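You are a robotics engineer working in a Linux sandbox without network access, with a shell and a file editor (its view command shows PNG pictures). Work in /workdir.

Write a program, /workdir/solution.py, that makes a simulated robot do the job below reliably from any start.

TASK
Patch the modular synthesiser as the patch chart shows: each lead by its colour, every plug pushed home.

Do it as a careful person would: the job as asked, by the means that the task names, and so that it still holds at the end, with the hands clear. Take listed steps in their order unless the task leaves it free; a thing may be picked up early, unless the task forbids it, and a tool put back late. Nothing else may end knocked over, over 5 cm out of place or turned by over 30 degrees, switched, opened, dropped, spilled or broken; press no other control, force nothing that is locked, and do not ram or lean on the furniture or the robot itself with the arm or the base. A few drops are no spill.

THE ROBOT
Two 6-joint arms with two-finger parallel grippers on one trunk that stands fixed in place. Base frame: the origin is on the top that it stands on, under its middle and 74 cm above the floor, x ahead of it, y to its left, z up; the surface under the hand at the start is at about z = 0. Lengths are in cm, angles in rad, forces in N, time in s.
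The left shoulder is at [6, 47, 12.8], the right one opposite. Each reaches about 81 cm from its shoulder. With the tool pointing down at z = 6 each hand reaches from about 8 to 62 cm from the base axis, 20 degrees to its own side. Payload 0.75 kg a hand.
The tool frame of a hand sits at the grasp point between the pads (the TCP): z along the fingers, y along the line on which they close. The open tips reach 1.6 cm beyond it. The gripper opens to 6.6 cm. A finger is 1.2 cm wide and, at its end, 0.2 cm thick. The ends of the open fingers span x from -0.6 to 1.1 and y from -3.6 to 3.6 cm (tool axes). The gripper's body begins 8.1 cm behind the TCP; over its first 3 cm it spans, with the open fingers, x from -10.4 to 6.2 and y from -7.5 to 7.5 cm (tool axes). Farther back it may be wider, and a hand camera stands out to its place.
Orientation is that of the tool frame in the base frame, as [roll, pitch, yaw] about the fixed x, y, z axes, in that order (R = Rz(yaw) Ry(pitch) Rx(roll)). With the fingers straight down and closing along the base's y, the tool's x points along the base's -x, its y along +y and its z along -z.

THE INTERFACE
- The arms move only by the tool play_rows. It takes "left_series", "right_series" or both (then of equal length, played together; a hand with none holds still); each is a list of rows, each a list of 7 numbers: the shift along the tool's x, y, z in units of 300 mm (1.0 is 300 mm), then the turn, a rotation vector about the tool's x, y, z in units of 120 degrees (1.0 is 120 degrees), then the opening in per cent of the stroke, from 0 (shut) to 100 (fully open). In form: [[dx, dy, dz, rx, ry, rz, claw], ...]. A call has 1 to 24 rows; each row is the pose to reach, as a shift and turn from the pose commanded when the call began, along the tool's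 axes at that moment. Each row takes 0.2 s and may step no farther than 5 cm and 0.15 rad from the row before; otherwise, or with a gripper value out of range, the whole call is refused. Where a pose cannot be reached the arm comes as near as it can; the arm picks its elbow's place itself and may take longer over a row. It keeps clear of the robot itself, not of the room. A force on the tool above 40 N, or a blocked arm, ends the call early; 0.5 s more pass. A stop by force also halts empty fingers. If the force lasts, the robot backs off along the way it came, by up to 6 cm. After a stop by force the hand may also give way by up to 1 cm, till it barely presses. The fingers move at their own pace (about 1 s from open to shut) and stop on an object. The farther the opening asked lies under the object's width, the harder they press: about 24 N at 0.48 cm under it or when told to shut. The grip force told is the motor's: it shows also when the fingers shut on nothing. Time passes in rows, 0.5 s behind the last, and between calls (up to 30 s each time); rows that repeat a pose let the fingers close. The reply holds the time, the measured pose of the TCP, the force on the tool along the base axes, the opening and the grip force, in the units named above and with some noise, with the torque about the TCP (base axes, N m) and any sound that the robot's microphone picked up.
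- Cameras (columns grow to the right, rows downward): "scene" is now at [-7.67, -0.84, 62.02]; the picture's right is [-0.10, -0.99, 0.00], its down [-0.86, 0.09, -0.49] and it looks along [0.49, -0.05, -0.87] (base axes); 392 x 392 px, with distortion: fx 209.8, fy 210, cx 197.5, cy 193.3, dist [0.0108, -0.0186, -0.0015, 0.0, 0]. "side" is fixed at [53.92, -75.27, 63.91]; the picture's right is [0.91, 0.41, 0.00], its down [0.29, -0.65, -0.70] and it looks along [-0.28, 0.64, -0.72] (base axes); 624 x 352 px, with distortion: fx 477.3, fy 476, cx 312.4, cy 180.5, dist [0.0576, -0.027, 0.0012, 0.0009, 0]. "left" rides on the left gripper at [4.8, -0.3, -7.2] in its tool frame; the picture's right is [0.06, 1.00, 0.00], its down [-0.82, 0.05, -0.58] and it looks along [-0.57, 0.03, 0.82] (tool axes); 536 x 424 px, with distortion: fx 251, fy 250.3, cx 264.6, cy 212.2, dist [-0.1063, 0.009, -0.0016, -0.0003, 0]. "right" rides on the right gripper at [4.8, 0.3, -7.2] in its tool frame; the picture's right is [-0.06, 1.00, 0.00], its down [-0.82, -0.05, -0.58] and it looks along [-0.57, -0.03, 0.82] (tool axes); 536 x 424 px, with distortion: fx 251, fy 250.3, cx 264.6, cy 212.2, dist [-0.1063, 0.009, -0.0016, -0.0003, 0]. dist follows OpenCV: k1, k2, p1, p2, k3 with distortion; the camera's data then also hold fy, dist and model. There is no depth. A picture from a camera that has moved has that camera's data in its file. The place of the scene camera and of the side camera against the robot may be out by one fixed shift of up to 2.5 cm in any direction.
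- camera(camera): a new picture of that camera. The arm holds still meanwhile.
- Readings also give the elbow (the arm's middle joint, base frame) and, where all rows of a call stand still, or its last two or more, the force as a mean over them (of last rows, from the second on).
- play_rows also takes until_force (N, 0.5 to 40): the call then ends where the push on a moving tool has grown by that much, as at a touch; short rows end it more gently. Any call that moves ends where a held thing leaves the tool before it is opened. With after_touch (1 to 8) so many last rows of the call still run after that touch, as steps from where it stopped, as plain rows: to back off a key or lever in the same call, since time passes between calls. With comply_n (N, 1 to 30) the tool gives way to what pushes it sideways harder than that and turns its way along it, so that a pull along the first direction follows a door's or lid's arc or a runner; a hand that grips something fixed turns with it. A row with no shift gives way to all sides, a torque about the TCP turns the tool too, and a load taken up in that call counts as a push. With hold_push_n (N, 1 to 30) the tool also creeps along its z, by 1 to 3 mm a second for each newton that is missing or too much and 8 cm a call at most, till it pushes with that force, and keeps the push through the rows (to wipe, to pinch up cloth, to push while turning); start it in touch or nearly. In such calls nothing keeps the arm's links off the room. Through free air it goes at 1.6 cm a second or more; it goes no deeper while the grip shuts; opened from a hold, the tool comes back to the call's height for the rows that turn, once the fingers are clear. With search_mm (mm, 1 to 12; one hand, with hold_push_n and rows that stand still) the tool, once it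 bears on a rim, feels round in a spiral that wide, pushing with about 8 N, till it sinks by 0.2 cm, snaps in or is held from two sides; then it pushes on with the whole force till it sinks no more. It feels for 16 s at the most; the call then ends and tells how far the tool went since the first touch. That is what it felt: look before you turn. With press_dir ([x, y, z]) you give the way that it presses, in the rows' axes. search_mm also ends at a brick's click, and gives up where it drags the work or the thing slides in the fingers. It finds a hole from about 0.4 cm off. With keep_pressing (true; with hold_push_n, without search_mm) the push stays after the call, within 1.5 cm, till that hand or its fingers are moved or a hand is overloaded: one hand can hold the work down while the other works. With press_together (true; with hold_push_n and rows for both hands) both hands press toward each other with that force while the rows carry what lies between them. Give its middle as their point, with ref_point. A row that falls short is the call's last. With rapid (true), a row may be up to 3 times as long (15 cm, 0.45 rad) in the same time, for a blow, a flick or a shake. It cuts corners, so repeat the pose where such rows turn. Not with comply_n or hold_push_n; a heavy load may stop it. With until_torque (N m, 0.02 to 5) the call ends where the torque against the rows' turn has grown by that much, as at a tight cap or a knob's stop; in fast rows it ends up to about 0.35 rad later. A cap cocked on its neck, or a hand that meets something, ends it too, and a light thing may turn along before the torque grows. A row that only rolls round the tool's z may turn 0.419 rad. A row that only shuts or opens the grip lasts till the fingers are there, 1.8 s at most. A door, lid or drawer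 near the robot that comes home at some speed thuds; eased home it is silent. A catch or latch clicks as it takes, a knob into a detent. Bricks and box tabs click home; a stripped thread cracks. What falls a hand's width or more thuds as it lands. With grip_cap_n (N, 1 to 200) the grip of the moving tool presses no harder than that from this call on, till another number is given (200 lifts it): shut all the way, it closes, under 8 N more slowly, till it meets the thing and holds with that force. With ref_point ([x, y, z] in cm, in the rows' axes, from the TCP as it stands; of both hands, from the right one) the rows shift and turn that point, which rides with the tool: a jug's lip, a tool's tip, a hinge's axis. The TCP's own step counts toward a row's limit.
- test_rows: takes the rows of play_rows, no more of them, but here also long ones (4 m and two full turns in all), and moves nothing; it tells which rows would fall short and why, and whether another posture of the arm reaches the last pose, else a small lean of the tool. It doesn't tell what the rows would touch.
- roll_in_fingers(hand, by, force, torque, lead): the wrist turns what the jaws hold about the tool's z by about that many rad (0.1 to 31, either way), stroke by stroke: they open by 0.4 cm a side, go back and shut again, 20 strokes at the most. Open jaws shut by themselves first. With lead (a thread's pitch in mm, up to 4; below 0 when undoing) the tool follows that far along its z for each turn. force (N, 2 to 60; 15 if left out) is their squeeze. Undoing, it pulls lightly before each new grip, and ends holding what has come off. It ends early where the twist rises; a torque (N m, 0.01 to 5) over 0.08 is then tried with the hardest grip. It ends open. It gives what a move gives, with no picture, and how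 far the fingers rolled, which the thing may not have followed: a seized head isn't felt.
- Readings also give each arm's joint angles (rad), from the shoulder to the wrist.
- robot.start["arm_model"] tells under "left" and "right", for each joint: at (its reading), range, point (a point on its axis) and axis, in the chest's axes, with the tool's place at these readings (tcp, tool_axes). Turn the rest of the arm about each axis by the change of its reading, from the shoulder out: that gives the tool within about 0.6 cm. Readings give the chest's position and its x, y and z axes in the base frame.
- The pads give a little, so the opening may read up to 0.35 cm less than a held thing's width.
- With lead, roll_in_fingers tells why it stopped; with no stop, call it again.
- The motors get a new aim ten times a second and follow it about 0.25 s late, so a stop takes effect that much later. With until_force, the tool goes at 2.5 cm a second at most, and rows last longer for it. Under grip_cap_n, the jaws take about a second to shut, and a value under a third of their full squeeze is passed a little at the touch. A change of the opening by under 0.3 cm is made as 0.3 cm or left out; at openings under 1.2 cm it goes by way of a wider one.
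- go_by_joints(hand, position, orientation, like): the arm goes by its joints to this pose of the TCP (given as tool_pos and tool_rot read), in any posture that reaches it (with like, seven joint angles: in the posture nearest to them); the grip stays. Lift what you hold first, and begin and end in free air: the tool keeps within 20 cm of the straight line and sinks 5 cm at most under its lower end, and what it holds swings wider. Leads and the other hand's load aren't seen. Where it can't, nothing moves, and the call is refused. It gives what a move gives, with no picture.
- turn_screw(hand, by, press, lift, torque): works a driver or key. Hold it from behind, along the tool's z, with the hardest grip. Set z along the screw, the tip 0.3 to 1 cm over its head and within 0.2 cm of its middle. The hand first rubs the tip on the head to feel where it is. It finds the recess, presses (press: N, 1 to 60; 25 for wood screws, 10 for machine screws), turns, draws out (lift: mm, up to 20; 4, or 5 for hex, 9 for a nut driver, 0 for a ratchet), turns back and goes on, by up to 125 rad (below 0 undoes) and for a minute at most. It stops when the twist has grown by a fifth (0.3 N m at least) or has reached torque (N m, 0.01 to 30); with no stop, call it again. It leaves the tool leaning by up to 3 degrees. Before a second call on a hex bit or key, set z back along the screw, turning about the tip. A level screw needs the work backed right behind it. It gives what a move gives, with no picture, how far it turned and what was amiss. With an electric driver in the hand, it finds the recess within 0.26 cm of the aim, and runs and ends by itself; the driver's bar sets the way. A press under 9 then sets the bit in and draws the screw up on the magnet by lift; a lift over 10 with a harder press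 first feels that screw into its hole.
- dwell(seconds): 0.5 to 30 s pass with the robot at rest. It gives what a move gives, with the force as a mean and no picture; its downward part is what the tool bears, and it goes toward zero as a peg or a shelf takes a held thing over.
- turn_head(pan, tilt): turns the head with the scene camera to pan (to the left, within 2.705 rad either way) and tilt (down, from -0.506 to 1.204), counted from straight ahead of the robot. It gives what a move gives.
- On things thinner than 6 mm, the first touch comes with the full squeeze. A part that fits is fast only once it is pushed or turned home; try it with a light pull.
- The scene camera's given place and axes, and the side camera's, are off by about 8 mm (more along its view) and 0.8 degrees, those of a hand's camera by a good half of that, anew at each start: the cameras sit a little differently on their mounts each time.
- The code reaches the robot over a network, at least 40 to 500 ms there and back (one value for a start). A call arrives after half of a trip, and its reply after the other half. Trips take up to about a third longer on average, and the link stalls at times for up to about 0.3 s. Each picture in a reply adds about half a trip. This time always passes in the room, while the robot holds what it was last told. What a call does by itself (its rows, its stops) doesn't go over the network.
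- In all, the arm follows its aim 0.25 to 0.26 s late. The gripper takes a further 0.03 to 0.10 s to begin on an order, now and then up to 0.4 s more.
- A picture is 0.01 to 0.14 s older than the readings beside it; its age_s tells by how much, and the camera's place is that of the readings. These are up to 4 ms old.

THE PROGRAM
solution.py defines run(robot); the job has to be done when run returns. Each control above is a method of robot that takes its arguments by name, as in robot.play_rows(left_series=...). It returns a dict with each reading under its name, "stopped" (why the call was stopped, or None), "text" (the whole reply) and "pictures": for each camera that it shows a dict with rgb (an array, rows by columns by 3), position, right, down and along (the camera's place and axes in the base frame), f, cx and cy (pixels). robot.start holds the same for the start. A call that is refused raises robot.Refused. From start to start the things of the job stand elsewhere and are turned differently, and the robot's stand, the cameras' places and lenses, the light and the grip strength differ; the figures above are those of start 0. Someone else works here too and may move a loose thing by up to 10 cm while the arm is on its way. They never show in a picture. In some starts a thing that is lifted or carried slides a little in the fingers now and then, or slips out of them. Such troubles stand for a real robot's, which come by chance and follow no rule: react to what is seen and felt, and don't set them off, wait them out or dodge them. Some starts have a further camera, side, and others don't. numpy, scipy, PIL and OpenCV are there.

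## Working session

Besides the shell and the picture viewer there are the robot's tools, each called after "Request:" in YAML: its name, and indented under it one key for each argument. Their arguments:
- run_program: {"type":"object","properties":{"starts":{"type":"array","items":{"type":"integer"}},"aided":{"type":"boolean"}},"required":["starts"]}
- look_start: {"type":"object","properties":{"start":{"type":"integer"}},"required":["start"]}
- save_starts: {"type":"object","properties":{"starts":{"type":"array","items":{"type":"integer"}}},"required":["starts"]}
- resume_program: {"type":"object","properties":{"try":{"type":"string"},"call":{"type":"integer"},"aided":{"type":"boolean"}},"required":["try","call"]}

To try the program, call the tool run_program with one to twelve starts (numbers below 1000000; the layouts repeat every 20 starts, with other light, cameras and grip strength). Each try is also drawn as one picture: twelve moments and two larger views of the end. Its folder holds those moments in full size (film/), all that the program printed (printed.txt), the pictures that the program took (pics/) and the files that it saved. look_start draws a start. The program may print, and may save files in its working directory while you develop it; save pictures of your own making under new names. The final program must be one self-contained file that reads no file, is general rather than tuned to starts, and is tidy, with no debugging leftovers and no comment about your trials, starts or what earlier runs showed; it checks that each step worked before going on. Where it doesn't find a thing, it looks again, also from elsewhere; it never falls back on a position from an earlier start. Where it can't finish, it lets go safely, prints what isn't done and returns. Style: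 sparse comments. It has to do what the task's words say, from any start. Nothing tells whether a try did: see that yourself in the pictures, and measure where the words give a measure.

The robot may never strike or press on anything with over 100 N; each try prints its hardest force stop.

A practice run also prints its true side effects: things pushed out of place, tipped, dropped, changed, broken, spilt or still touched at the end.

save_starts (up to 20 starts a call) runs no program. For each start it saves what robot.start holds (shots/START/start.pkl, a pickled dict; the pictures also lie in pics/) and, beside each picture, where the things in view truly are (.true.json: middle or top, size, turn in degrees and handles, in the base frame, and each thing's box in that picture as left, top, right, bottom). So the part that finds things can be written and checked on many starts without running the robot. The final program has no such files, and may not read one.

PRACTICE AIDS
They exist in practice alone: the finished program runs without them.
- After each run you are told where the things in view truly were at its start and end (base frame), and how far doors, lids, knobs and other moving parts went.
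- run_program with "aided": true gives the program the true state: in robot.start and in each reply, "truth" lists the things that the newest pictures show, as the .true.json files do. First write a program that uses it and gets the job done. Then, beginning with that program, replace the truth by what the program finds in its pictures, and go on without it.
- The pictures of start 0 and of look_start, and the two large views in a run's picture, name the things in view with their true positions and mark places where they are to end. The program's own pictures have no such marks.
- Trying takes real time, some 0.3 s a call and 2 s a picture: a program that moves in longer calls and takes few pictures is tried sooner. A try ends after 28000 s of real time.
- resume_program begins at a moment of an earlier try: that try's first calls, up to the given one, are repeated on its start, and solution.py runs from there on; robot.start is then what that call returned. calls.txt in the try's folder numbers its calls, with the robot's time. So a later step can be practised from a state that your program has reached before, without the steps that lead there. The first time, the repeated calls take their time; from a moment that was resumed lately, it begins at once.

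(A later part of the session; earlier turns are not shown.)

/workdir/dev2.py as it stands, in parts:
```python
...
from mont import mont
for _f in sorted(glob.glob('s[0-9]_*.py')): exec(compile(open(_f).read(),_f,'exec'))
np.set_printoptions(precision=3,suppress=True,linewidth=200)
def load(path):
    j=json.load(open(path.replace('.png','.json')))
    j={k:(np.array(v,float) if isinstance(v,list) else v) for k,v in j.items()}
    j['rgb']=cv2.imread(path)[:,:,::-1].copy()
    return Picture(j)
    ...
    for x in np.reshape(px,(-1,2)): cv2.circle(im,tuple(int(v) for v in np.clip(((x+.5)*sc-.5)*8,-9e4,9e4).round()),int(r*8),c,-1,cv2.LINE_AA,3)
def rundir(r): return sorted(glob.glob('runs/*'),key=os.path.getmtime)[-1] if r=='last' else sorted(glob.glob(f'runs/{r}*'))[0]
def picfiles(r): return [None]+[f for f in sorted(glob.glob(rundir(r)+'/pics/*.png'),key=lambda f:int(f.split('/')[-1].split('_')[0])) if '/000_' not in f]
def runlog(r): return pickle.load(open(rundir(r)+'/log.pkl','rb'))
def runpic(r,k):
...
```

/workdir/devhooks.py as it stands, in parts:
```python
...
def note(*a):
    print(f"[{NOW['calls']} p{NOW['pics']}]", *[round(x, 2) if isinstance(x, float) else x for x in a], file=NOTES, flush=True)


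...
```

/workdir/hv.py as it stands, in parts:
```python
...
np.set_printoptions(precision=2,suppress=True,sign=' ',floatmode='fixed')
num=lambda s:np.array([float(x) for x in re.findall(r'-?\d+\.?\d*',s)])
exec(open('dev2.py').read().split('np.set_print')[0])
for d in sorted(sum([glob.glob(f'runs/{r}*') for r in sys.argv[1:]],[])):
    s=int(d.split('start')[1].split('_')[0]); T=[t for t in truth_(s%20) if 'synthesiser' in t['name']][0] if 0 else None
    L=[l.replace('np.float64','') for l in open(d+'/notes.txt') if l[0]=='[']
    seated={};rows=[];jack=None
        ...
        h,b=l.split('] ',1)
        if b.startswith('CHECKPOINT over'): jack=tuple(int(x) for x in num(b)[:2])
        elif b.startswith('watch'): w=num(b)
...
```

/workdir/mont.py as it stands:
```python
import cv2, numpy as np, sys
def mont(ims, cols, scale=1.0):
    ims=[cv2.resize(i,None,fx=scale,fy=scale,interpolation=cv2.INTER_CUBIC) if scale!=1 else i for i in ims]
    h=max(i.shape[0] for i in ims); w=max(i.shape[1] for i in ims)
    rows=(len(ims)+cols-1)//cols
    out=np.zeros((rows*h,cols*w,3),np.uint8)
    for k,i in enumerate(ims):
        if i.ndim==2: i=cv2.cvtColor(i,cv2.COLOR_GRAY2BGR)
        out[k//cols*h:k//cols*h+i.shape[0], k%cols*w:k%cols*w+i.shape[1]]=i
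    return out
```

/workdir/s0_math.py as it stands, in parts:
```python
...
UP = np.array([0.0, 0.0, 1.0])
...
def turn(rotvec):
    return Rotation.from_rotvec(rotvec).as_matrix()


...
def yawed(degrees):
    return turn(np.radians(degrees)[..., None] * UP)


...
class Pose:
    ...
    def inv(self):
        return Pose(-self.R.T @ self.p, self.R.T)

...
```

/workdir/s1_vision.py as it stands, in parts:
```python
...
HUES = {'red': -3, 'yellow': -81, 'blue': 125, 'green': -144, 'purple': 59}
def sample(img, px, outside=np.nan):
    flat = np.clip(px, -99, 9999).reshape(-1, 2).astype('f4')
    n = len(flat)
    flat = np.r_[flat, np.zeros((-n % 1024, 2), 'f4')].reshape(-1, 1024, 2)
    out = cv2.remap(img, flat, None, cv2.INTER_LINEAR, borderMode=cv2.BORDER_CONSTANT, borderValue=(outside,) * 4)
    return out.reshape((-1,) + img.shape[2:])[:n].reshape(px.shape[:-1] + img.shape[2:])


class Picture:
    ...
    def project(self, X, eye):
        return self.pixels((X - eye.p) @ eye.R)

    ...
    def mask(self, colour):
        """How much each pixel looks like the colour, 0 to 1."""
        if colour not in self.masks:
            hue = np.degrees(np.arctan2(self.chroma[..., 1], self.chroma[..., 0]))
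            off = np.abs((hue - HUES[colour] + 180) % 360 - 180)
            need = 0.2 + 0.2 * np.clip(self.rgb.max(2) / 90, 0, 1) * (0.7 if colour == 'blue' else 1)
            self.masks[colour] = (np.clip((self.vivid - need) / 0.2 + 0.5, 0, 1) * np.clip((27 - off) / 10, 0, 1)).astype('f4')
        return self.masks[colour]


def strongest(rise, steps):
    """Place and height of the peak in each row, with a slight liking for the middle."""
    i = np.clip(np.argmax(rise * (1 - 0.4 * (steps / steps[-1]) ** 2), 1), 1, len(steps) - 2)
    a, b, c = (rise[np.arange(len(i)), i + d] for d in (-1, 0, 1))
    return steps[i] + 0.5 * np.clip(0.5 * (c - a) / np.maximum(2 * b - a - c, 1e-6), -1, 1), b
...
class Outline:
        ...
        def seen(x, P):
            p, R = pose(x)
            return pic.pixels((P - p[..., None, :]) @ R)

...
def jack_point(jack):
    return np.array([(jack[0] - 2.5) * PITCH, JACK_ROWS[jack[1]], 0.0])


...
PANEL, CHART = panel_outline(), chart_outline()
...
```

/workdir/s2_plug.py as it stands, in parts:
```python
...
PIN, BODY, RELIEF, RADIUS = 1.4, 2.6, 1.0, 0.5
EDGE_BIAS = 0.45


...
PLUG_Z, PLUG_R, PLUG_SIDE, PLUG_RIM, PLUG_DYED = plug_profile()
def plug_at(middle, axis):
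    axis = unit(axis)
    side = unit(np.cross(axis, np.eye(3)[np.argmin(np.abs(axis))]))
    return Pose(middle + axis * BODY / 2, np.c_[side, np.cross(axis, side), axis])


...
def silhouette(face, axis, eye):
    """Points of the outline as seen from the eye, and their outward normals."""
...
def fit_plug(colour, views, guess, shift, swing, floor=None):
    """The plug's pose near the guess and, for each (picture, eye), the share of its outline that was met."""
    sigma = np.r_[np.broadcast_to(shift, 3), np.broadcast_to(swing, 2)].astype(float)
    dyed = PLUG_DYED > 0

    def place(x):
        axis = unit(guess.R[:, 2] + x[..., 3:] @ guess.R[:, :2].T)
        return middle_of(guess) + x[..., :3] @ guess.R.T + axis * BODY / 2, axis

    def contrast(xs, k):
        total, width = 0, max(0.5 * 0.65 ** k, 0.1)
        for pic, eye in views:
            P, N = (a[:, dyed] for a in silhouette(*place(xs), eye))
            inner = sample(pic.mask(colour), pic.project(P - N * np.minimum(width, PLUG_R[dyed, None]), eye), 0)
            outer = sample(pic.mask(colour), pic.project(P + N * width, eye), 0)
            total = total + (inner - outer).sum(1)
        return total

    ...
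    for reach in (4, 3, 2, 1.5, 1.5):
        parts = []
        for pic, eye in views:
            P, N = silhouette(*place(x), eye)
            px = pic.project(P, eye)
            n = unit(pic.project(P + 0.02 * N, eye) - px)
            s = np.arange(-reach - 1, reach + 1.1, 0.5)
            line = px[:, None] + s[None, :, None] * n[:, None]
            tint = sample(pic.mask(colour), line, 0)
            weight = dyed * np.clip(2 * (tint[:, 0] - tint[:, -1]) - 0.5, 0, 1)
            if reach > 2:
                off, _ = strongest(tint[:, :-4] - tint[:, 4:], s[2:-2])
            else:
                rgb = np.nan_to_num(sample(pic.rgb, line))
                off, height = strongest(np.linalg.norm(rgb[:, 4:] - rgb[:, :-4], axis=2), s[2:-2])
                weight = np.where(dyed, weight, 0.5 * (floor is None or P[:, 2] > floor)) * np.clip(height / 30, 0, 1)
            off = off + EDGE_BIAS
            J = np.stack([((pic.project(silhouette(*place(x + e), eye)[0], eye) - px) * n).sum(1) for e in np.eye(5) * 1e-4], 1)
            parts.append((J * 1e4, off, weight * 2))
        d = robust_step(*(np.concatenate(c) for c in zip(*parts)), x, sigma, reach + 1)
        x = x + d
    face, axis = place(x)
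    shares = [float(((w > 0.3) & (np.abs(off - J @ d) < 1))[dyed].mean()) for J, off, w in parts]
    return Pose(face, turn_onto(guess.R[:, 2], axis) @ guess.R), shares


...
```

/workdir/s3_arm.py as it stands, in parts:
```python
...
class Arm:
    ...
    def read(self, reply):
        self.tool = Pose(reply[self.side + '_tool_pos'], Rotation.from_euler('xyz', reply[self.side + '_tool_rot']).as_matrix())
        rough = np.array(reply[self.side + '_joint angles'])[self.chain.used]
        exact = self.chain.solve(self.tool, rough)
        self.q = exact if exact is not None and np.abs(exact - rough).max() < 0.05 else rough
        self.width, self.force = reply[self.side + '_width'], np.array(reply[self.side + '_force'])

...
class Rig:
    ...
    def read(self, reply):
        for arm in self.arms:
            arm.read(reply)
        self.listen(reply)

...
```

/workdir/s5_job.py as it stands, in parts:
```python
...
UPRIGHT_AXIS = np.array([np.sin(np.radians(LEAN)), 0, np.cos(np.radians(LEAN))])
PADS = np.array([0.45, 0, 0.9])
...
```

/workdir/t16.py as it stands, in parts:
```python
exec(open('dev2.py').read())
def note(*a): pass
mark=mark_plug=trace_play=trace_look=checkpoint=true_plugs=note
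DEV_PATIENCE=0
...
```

View /workdir/v/a.png

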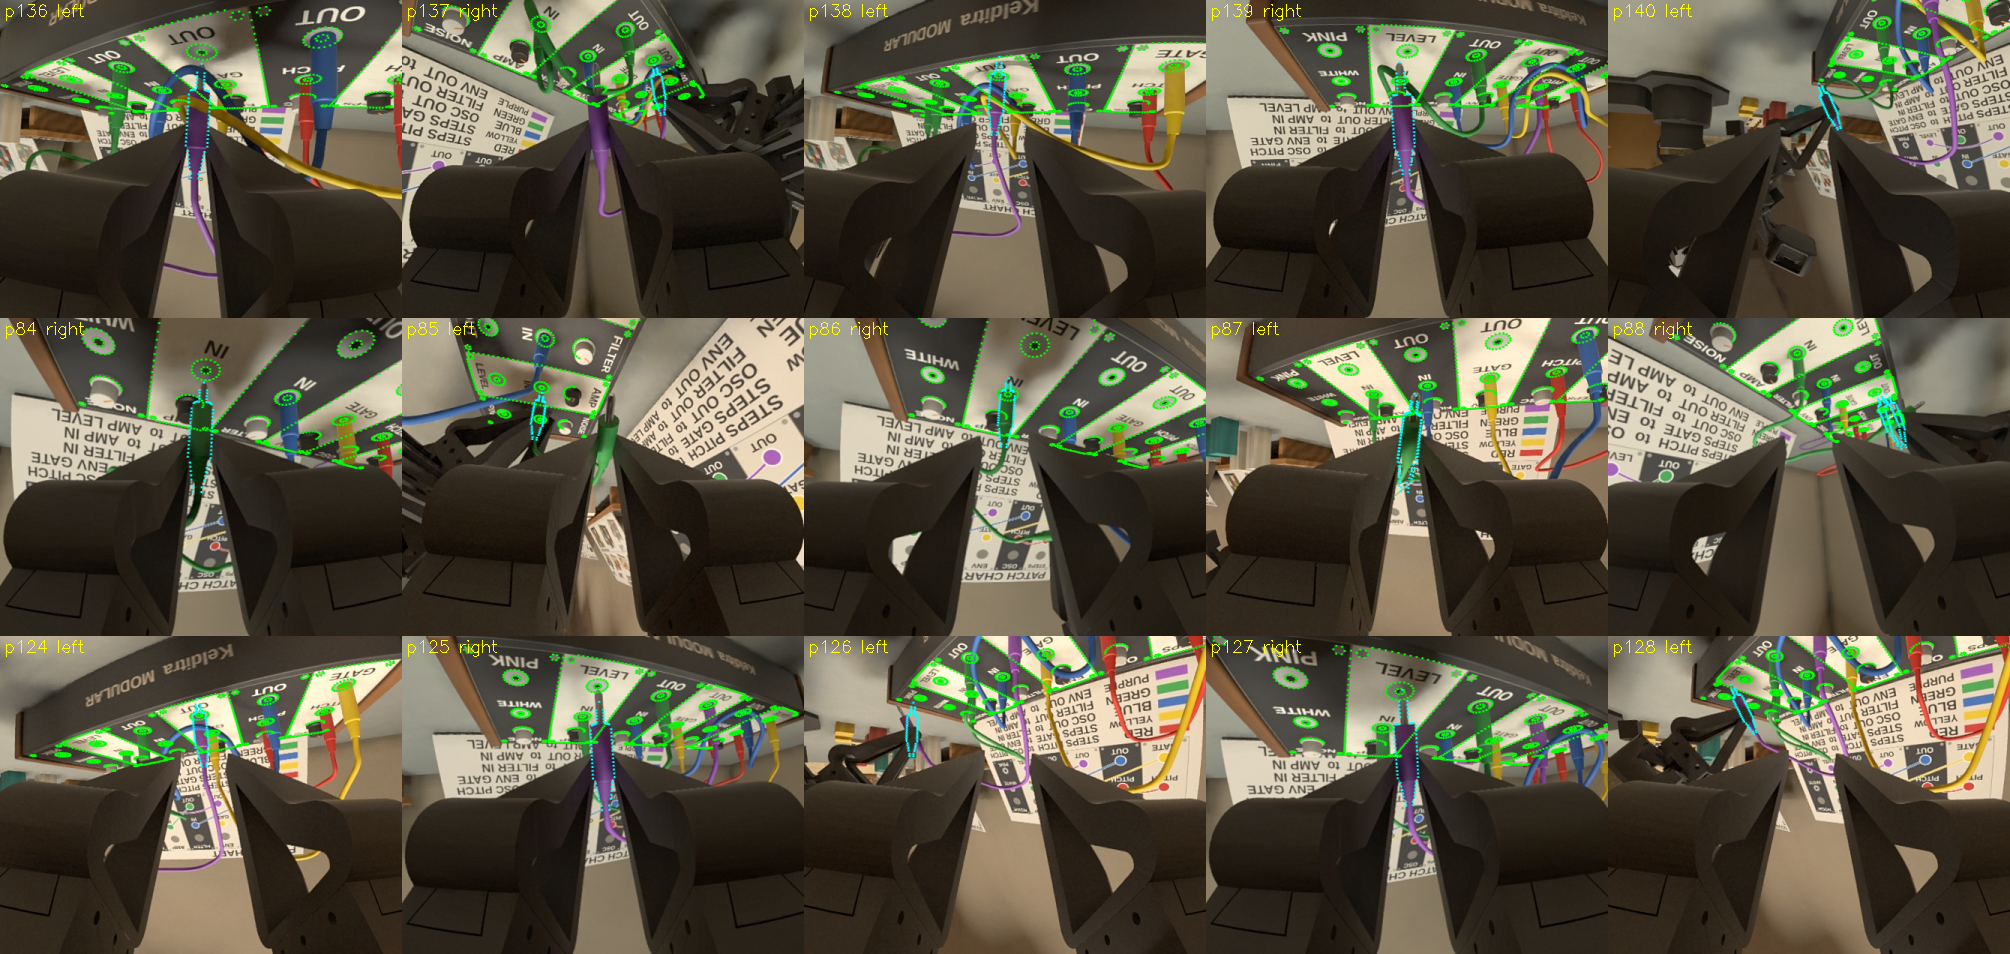

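```bash
cd /workdir && cat > sl.py <<'E'
exec(open('dev2.py').read())
import re
np.set_printoptions(precision=1)
num=lambda s:np.array([float(x) for x in re.findall(r'-?\d+\.?\d*',s)])
out=[]
for d in sorted(sum([glob.glob(f'runs/{r}*') for r in sys.argv[1:]],[])):
    LG=pickle.load(open(d+'/log.pkl','rb')); at={}; cur={}
    for e in LG:
        if 'aim' in e: cur[e['side']]=(Pose(e['p'],e['R']),e['width']); at[e['call']]=dict(cur)
    L=[l.replace('np.float64','') for l in open(d+'/notes.txt') if l[0]=='[']
    taken={}; want=None; seat=None
    for l in L:
        h,b=l.split('] ',1); c=int(h[1:].split()[0])
        if b.startswith('axes'): side='left' if num(b)[0]<0 else 'right'
        if b.startswith('taken'): taken[side]=num(b)[4]
        if b.startswith('CHECKPOINT over'): want=(c,b[16:22]); who=None
        if b.startswith('proud'): want=None
        if b.startswith('push') and who: seat=at[c][who][0]
        if b.startswith('panel') and want and not who: who=b.split()[1]
        if b.startswith('plug [') and want:
            c0,j=want; want=None; v=num(b.split('in hand')[1]); o='left' if who=='right' else 'right'
            rear=lambda T:T@(PADS-1.85*UPRIGHT_AXIS)
            both=at[c0][o][1]<1
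            ds=[np.linalg.norm(rear(at[k][who][0])-rear(at[k][o][0] if both else seat)) for k in (c0-2,c0-1,c0) if k in at]
            ang=np.degrees(np.arctan2(v[3],v[5])); out.append((max(ds),d[-7:]+f' {j} {"1st" if both else "2nd"} {np.array(ds)} dang {ang-taken[who]:.0f} y {v[4]:.2f}'))
for _,s in sorted(out): print(s)
E
python3 sl.py 024 | cut -c6- | column -c 200
```

```text
bash: column: command not found
```

```bash
cd /workdir && python3 sl.py 024 | cut -c6- | paste - - 
```

```text
44 (1, 0) 2nd [ 8.2 11.3  5.7] dang 4 y -0.01	40 (1, 0) 2nd [10.1 11.8  7.5] dang 2 y 0.05
45 (1, 0) 2nd [ 9.2 12.   7.9] dang -0 y -0.02	45 (1, 0) 2nd [ 9.4 12.1  8.1] dang -4 y 0.00
43 (1, 0) 2nd [ 9.9 13.3  8.5] dang 0 y -0.01	43 (1, 0) 2nd [10.  13.6  8.8] dang 12 y 0.00
40 (4, 1) 2nd [13.6 11.6] dang -4 y 0.01	40 (4, 1) 2nd [13.7 11.6] dang 26 y 0.00
44 (2, 1) 1st [13.9 13.4 12. ] dang 3 y 0.00	42 (1, 0) 2nd [13.9  8.5] dang -4 y 0.03
40 (2, 1) 1st [13.9 13.  11.7] dang 8 y -0.00	42 (2, 1) 1st [13.9 13.1 11.8] dang 1 y -0.16
40 (2, 1) 1st [13.9 12.9 11.7] dang 8 y 0.01	43 (3, 0) 1st [13.9 13.2  8.5] dang 9 y 0.00
40 (4, 0) 1st [13.8 13.9 11.7] dang 0 y -0.00	42 (2, 1) 1st [14.1 13.1 11.8] dang 5 y 0.00
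41 (1, 0) 2nd [14.1  8.9] dang 5 y 0.01	43 (2, 1) 1st [14.2 13.3 11.4] dang -1 y 0.01
40 (4, 0) 1st [13.9 14.2 11.5] dang -1 y 0.06	45 (2, 1) 1st [14.2 12.5 11.8] dang 5 y 0.00
44 (4, 1) 2nd [14.4  9.7] dang -12 y 0.02	45 (0, 0) 1st [14.  14.4  9.8] dang 5 y -0.01
45 (0, 0) 1st [13.9 14.4 10. ] dang -0 y 0.00	44 (3, 1) 2nd [12.8 14.5  9. ] dang -2 y 0.01
40 (0, 0) 1st [14.  14.6 10.1] dang 7 y -0.01	41 (0, 0) 1st [14.  14.7  9.8] dang -4 y 0.00
40 (3, 0) 1st [14.  14.8 11.2] dang 8 y 0.05	45 (3, 0) 1st [13.7 14.8 11.3] dang -13 y 0.01
44 (0, 0) 1st [14.3 15.  10.9] dang 5 y 0.00	42 (0, 0) 1st [14.  15.1 10.3] dang 5 y -0.07
42 (3, 1) 2nd [12.  15.1 10.1] dang 2 y 0.01	43 (0, 0) 1st [14.  15.1 10.4] dang 4 y 0.00
43 (0, 0) 1st [14.1 15.1 10.4] dang 2 y -0.00	45 (3, 1) 2nd [10.7 15.3 10.1] dang 13 y 0.01
43 (4, 0) 1st [14.3 15.3 11.2] dang 1 y 0.00	40 (2, 0) 1st [14.  15.3 12.9] dang -2 y -0.00
44 (4, 0) 1st [14.1 15.5 11.6] dang 8 y 0.03	42 (3, 1) 2nd [11.8 15.5 10.3] dang 2 y 0.05
44 (3, 0) 1st [14.  15.6 11.6] dang 8 y -0.02	42 (3, 0) 1st [14.  15.7 11.5] dang 4 y 0.00
40 (3, 1) 2nd [12.6 15.7 10.2] dang -3 y -0.01	43 (3, 1) 2nd [12.7 15.7 10.7] dang 15 y -0.00
42 (4, 0) 1st [14.1 15.7 11.4] dang 9 y -0.02	45 (4, 0) 1st [14.1 15.8 11.4] dang -3 y 0.00
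42 (4, 0) 1st [13.9 15.8 11.5] dang -7 y 0.11	45 (4, 1) 2nd [16.1 12.3] dang -12 y 0.00
41 (3, 1) 2nd [16.3 11.3 11.3] dang -9 y 0.01	41 (4, 0) 1st [14.  16.5 11.8] dang -7 y 0.20
41 (3, 0) 1st [14.4 16.5 12. ] dang 0 y 0.01	41 (3, 0) 1st [13.9 16.6 11.8] dang 1 y 0.04
44 (0, 1) 2nd [16.8 12.4] dang -7 y 0.01	41 (0, 1) 2nd [16.8 15.2] dang 4 y 0.01
43 (4, 1) 2nd [16.9 12.8] dang 1 y -0.00	42 (4, 1) 2nd [17.3 13.1] dang 10 y -0.00
44 (1, 1) 2nd [17.3 12.5] dang -1 y 0.00	43 (2, 0) 1st [13.9 17.8 12.6] dang -3 y 0.01
45 (0, 1) 2nd [17.8 13. ] dang 1 y -0.01	42 (0, 1) 2nd [17.9 13.4] dang 1 y 0.00
44 (2, 0) 1st [13.8 18.  13.5] dang 6 y -0.02	45 (1, 1) 2nd [18.1 13.4] dang 2 y 0.01
40 (0, 1) 2nd [18.2 13.2] dang 1 y 0.01	42 (1, 1) 2nd [18.3 13.6] dang 1 y 0.00
45 (2, 0) 1st [13.8 18.4 13. ] dang -3 y -0.00	40 (1, 1) 2nd [18.5 18.5 13.6] dang -0 y 0.00
42 (2, 0) 1st [14.  18.5 13.3] dang -5 y 0.00	41 (2, 0) 1st [14.2 18.6 13.6] dang -6 y 0.02
43 (0, 1) 2nd [19.5 14.8] dang -3 y 0.02	41 (1, 1) 2nd [19.7 15.4] dang -5 y 0.01
43 (1, 1) 2nd [20.3 20.3 15.5] dang -5 y 0.00	
```

```bash
cd /workdir && mkdir -p old/v24 && cp s[0-9]_*.py devhooks.py old/v24/ && cat > t20.py <<'E'
exec(open('dev2.py').read().replace("for _f in sorted","def note(*a): pass\nfor _f in sorted"))
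import re
num=lambda s:np.array([float(x) for x in re.findall(r'-?\d+\.?\d*',s)])
cases=[]
for d in sorted(sum([glob.glob(f'runs/{r}*') for r in sys.argv[1:]],[])):
    r=d[5:]; LG=runlog(r); F=picfiles(r); looks={e['pic']:e for e in LG if 'look' in e}
    marks={}
    for e in LG:
        if 'marks' in e and e['marks'][1]==(0,255,0): marks[e['pic']]=e['marks'][0]
    eyes={}; seen=set()
    for l in open(d+'/notes.txt'):
        l=l.replace('np.float64','')
        if '] proud' not in l: continue
        k=int(l.split('] ')[0].split(' p')[1]); b=l.split('] ',1)[1]; colour=b.split()[1]; v=num(b); jack=(int(v[0]),int(v[1])); n=(len(v)-2)//2
        for kk in range(k-n+1,k+1):
            if kk not in marks or (kk,jack) in seen: continue
            seen.add((kk,jack)); pic=load(F[kk]); dd=pic.data
            if kk not in eyes:
                K=np.array([[dd['f'],0,dd['cx']],[0,dd['fy'],dd['cy']],[0,0,1]]); px=marks[kk].astype(float); ok=(px>20).all(1)&(px<[516,404]).all(1)
                _,rv,tv=cv2.solvePnP(PANEL.P[ok],px[ok],K,np.array(dd['dist'],float),flags=cv2.SOLVEPNP_SQPNP)
                rv,tv=cv2.solvePnPRefineLM(PANEL.P[ok],px[ok],K,np.array(dd['dist'],float),rv,tv)
                eyes[kk]=Pose(tv[:,0],turn(rv[:,0])).inv()
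            T=looks[kk]['truth']; S=[t for t in T if 'synthesiser' in t['name']]
            if not S: continue
            at=Pose(S[0]['centre'],yawed(np.array(S[0]['yaw'])))@jack_point(jack)
            z=[t['centre'][2]-6.1 for t in T if t['name']==colour+' plug' and np.linalg.norm(t['centre'][:2]-at[:2])<.6 and t['tilt']<8]
            cases.append((r,kk,F[kk],colour,jack,eyes[kk].p,eyes[kk].R,z[0] if z else None))
pickle.dump(cases,open('proud_cases.pkl','wb')); print(len(cases))
E
python3 t20.py 024 023 022 2>&1 | tail -3; cat > t21.py <<'E'
exec(open('dev2.py').read())
rows=[]
for r,k,f,colour,jack,p,R,z in pickle.load(open('proud_cases.pkl','rb')):
    pic=load(f); guess = plug_at(jack_point(jack) + UP * (BODY / 2 + 0.25), -UP)
    plug,(sh,)=fit_plug(colour,[(pic,Pose(p,R))],guess,[0.05,0.05,0.35],0.03,floor=0.1)
    rows.append((plug.p[2]-(z or 0),sh,z is None))
    if z is None or z>.05 or abs(plug.p[2]-z)>.15 or sh<.35: print(r[:11],k,colour,jack,'true',z and round(z,2),'fit %.2f %.2f'%(plug.p[2],sh))
R=np.array(rows); k=(R[:,1]>.3)&(R[:,2]==0); print(len(R),k.sum(),np.percentile(R[k,0],[1,5,50,95,99]),np.median(R[:,1]))
E
python3 t21.py
```

```text
158
024_start40 141 purple (2, 1) true 0.0 fit 0.55 0.46
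024_start40 143 purple (2, 1) true 0.0 fit 1.14 0.50
024_start40 144 purple (2, 1) true 0.0 fit 0.25 0.38
024_start40 145 purple (2, 1) true None fit 0.25 0.00
024_start40 166 green (4, 0) true 0.0 fit -0.03 0.24
024_start40 166 purple (4, 1) true 0.0 fit 0.77 0.44
024_start42 129 purple (2, 1) true 0.0 fit 0.57 0.64
024_start42 131 purple (2, 1) true 0.0 fit 0.20 0.74
024_start42 141 purple (2, 1) true 0.0 fit 0.67 0.66
024_start42 142 purple (2, 1) true 0.0 fit 0.17 0.78
024_start42 144 purple (2, 1) true 0.0 fit 0.45 0.64
024_start42 146 purple (2, 1) true 0.0 fit 0.35 0.78
024_start42 150 purple (2, 1) true 0.0 fit 0.47 0.74
024_start42 152 purple (2, 1) true 0.0 fit 0.40 0.78
024_start42 153 purple (2, 1) true 0.0 fit 0.17 0.84
024_start42 155 purple (2, 1) true 0.0 fit 0.38 0.72
024_start42 157 purple (2, 1) true 0.0 fit 0.17 0.80
024_start42 160 purple (2, 1) true 0.0 fit 0.31 0.76
024_start42 162 purple (2, 1) true 0.0 fit 0.29 0.86
024_start43 170 red (1, 0) true 0.0 fit 0.37 0.30
024_start44 154 purple (4, 1) true 0.5 fit 0.52 0.90
024_start44 155 purple (4, 1) true 0.5 fit 0.51 0.96
024_start44 156 purple (4, 1) true 0.5 fit 0.52 0.96
024_start44 157 purple (4, 1) true 0.5 fit 0.52 0.94
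024_start44 158 purple (4, 1) true 0.5 fit 0.51 0.96
024_start44 160 red (1, 0) true 0.0 fit 0.25 0.34
024_start45 35 red (1, 0) true None fit 0.76 0.08
024_start45 152 red (1, 0) true 0.0 fit 0.36 0.30
158 153 [-0.068 -0.051 -0.     0.39   0.716] 0.9
```

```bash
cd /workdir && python3 - <<'E'
s=open('s1_vision.py').read()
s=s.replace('''        return self.masks[colour]

''','''        return self.masks[colour]

    def screened(self, colour):
        """How much each pixel looks like another lead, which may hide this one."""
        return cv2.dilate(np.max([self.mask(other) for other in HUES if other != colour], 0), np.ones((3, 3)))

''',1)
open('s1_vision.py','w').write(s)
s=open('s2_plug.py').read()
s=s.replace('''    dyed = PLUG_DYED > 0

''','''    dyed = PLUG_DYED > 0
    views = [(pic, eye, np.dstack([pic.mask(colour), 1 - pic.screened(colour)])) for pic, eye in views]

''',1)
s=s.replace('''        for pic, eye in views:
            P, N = (a[:, dyed] for a in silhouette(*place(xs), eye))
            inner = sample(pic.mask(colour), pic.project(P - N * np.minimum(width, PLUG_R[dyed, None]), eye), 0)
            outer = sample(pic.mask(colour), pic.project(P + N * width, eye), 0)
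            total = total + (inner - outer).sum(1)
''','''        for pic, eye, layers in views:
            P, N = (a[:, dyed] for a in silhouette(*place(xs), eye))
            inner = sample(layers, pic.project(P - N * np.minimum(width, PLUG_R[dyed, None]), eye), 0)
            outer = sample(layers, pic.project(P + N * width, eye), 0)
            clear = np.minimum(inner, outer)[..., 1]
            total = total + ((inner - outer)[..., 0] * clear + SCR * (1 - clear)).sum(1)
''',1)
s=s.replace('''        for pic, eye in views:
            P, N = silhouette(*place(x), eye)''','''        for pic, eye, layers in views:
            P, N = silhouette(*place(x), eye)''',1)
s=s.replace('''            tint = sample(pic.mask(colour), line, 0)
''','''            tint, clear = np.moveaxis(sample(layers, line, 0), 2, 0)
''',1)
s=s.replace("parts.append((J * 1e4, off, weight * 2))","parts.append((J * 1e4, off, weight * 2 * clear.min(1)))")
s=s.replace("EDGE_BIAS = 0.45","EDGE_BIAS = 0.45\nSCR = float(__import__('os').environ.get('SCR', 0.5))")
open('s2_plug.py','w').write(s)
E
for v in 0.3 0.7; do echo SCR $v; SCR=$v python3 t21.py | cut -c10- | paste - -; done
```

```text
SCR 0.3
40 141 purple (2, 1) true 0.0 fit 0.34 0.40	40 143 purple (2, 1) true 0.0 fit 0.28 0.36
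40 144 purple (2, 1) true 0.0 fit 0.25 0.34	40 145 purple (2, 1) true None fit 0.25 0.00
40 166 green (4, 0) true 0.0 fit -0.03 0.26	40 166 purple (2, 1) true 0.0 fit -0.01 0.30
40 166 purple (4, 1) true 0.0 fit 0.23 0.28	42 129 purple (2, 1) true 0.0 fit 0.32 0.54
42 131 purple (2, 1) true 0.0 fit 0.30 0.48	42 141 purple (2, 1) true 0.0 fit 0.25 0.56
42 144 purple (2, 1) true 0.0 fit 0.31 0.46	42 146 purple (2, 1) true 0.0 fit 0.27 0.64
42 148 purple (2, 1) true 0.0 fit 0.36 0.52	42 150 purple (2, 1) true 0.0 fit 0.30 0.50
42 152 purple (2, 1) true 0.0 fit 0.27 0.60	42 155 purple (2, 1) true 0.0 fit 0.31 0.56
42 157 purple (2, 1) true 0.0 fit 0.29 0.58	42 158 purple (2, 1) true 0.0 fit 0.32 0.58
42 160 purple (2, 1) true 0.0 fit 0.30 0.52	42 162 purple (2, 1) true 0.0 fit 0.25 0.64
43 170 red (1, 0) true 0.0 fit 0.25 0.18	44 154 purple (4, 1) true 0.5 fit 0.52 0.90
44 155 purple (4, 1) true 0.5 fit 0.51 0.96	44 156 purple (4, 1) true 0.5 fit 0.52 0.94
44 157 purple (4, 1) true 0.5 fit 0.52 0.96	44 158 purple (4, 1) true 0.5 fit 0.51 0.98
44 160 red (1, 0) true 0.0 fit 0.24 0.26	45 35 red (1, 0) true None fit 0.76 0.08
45 152 red (1, 0) true 0.0 fit 0.34 0.28	-0.063 -0.051 -0.002  0.298  0.331] 0.86
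SCR 0.7
40 141 purple (2, 1) true 0.0 fit 0.34 0.40	40 143 purple (2, 1) true 0.0 fit 0.28 0.38
40 144 purple (2, 1) true 0.0 fit 0.25 0.32	40 145 purple (2, 1) true None fit 0.25 0.00
40 166 green (4, 0) true 0.0 fit -0.03 0.24	40 166 purple (2, 1) true 0.0 fit -0.00 0.30
40 166 purple (4, 1) true 0.0 fit 0.23 0.28	42 129 purple (2, 1) true 0.0 fit 0.32 0.52
42 131 purple (2, 1) true 0.0 fit 0.30 0.50	42 141 purple (2, 1) true 0.0 fit 0.25 0.60
42 142 purple (2, 1) true 0.0 fit 0.35 0.54	42 144 purple (2, 1) true 0.0 fit 0.31 0.46
42 146 purple (2, 1) true 0.0 fit 0.29 0.62	42 148 purple (2, 1) true 0.0 fit 0.36 0.52
42 150 purple (2, 1) true 0.0 fit 0.30 0.48	42 152 purple (2, 1) true 0.0 fit 0.26 0.60
42 155 purple (2, 1) true 0.0 fit 0.31 0.54	42 157 purple (2, 1) true 0.0 fit 0.27 0.54
42 160 purple (2, 1) true 0.0 fit 0.30 0.52	42 162 purple (2, 1) true 0.0 fit 0.28 0.66
43 170 red (1, 0) true 0.0 fit 0.25 0.18	44 154 purple (4, 1) true 0.5 fit 0.52 0.90
44 155 purple (4, 1) true 0.5 fit 0.51 0.96	44 156 purple (4, 1) true 0.5 fit 0.52 0.94
44 157 purple (4, 1) true 0.5 fit 0.52 0.96	44 158 purple (4, 1) true 0.5 fit 0.51 0.98
44 160 red (1, 0) true 0.0 fit 0.24 0.28	45 35 red (1, 0) true None fit 0.76 0.08
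45 152 red (1, 0) true 0.0 fit 0.34 0.28	-0.063 -0.053 -0.002  0.301  0.343] 0.86
```

```bash
cd /workdir && sed -i "s/(BODY \/ 2 + 0.25)/(BODY \/ 2 + float(sys.argv[1]))/" t21.py && for v in 0 0.5; do echo prior $v; python3 t21.py $v | cut -c10- | paste - -; done
```

```text
prior 0
40 145 purple (2, 1) true None fit 0.00 0.00	40 166 green (4, 0) true 0.0 fit -0.04 0.24
40 166 purple (2, 1) true 0.0 fit -0.02 0.30	43 170 red (1, 0) true 0.0 fit -0.00 0.14
44 154 purple (4, 1) true 0.5 fit 0.52 0.90	44 155 purple (4, 1) true 0.5 fit 0.51 0.96
44 156 purple (4, 1) true 0.5 fit 0.52 0.96	44 157 purple (4, 1) true 0.5 fit 0.52 0.94
44 158 purple (4, 1) true 0.5 fit 0.51 0.96	44 160 red (1, 0) true 0.0 fit -0.01 0.26
45 35 red (1, 0) true None fit 0.76 0.08	45 152 red (1, 0) true 0.0 fit 0.00 0.26
-0.068 -0.06  -0.005  0.061  0.09 ] 0.86	
prior 0.5
40 141 purple (2, 1) true 0.0 fit 0.55 0.32	40 143 purple (2, 1) true 0.0 fit 0.53 0.38
40 144 purple (2, 1) true 0.0 fit 0.49 0.42	40 145 purple (2, 1) true None fit 0.50 0.00
40 166 green (4, 0) true 0.0 fit -0.02 0.24	40 166 purple (2, 1) true 0.0 fit 0.49 0.16
40 166 purple (4, 1) true 0.0 fit 0.48 0.32	42 129 purple (2, 1) true 0.0 fit 0.55 0.48
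42 131 purple (2, 1) true 0.0 fit 0.53 0.42	42 141 purple (2, 1) true 0.0 fit 0.50 0.52
42 142 purple (2, 1) true 0.0 fit 0.57 0.52	42 144 purple (2, 1) true 0.0 fit 0.56 0.44
42 146 purple (2, 1) true 0.0 fit 0.53 0.52	42 148 purple (2, 1) true 0.0 fit 0.60 0.48
42 150 purple (2, 1) true 0.0 fit 0.53 0.44	42 152 purple (2, 1) true 0.0 fit 0.50 0.58
42 155 purple (2, 1) true 0.0 fit 0.54 0.42	42 157 purple (2, 1) true 0.0 fit 0.42 0.52
42 160 purple (2, 1) true 0.0 fit 0.53 0.36	42 162 purple (2, 1) true 0.0 fit 0.54 0.52
43 170 red (1, 0) true 0.0 fit 0.50 0.16	44 154 purple (4, 1) true 0.5 fit 0.52 0.90
44 155 purple (4, 1) true 0.5 fit 0.51 0.96	44 156 purple (4, 1) true 0.5 fit 0.53 0.94
44 157 purple (4, 1) true 0.5 fit 0.52 0.94	44 158 purple (4, 1) true 0.5 fit 0.52 0.98
44 160 red (1, 0) true 0.0 fit 0.49 0.30	45 35 red (1, 0) true None fit 0.77 0.06
45 152 red (1, 0) true 0.0 fit 0.40 0.24	-0.062 -0.048  0.003  0.535  0.567] 0.86
```

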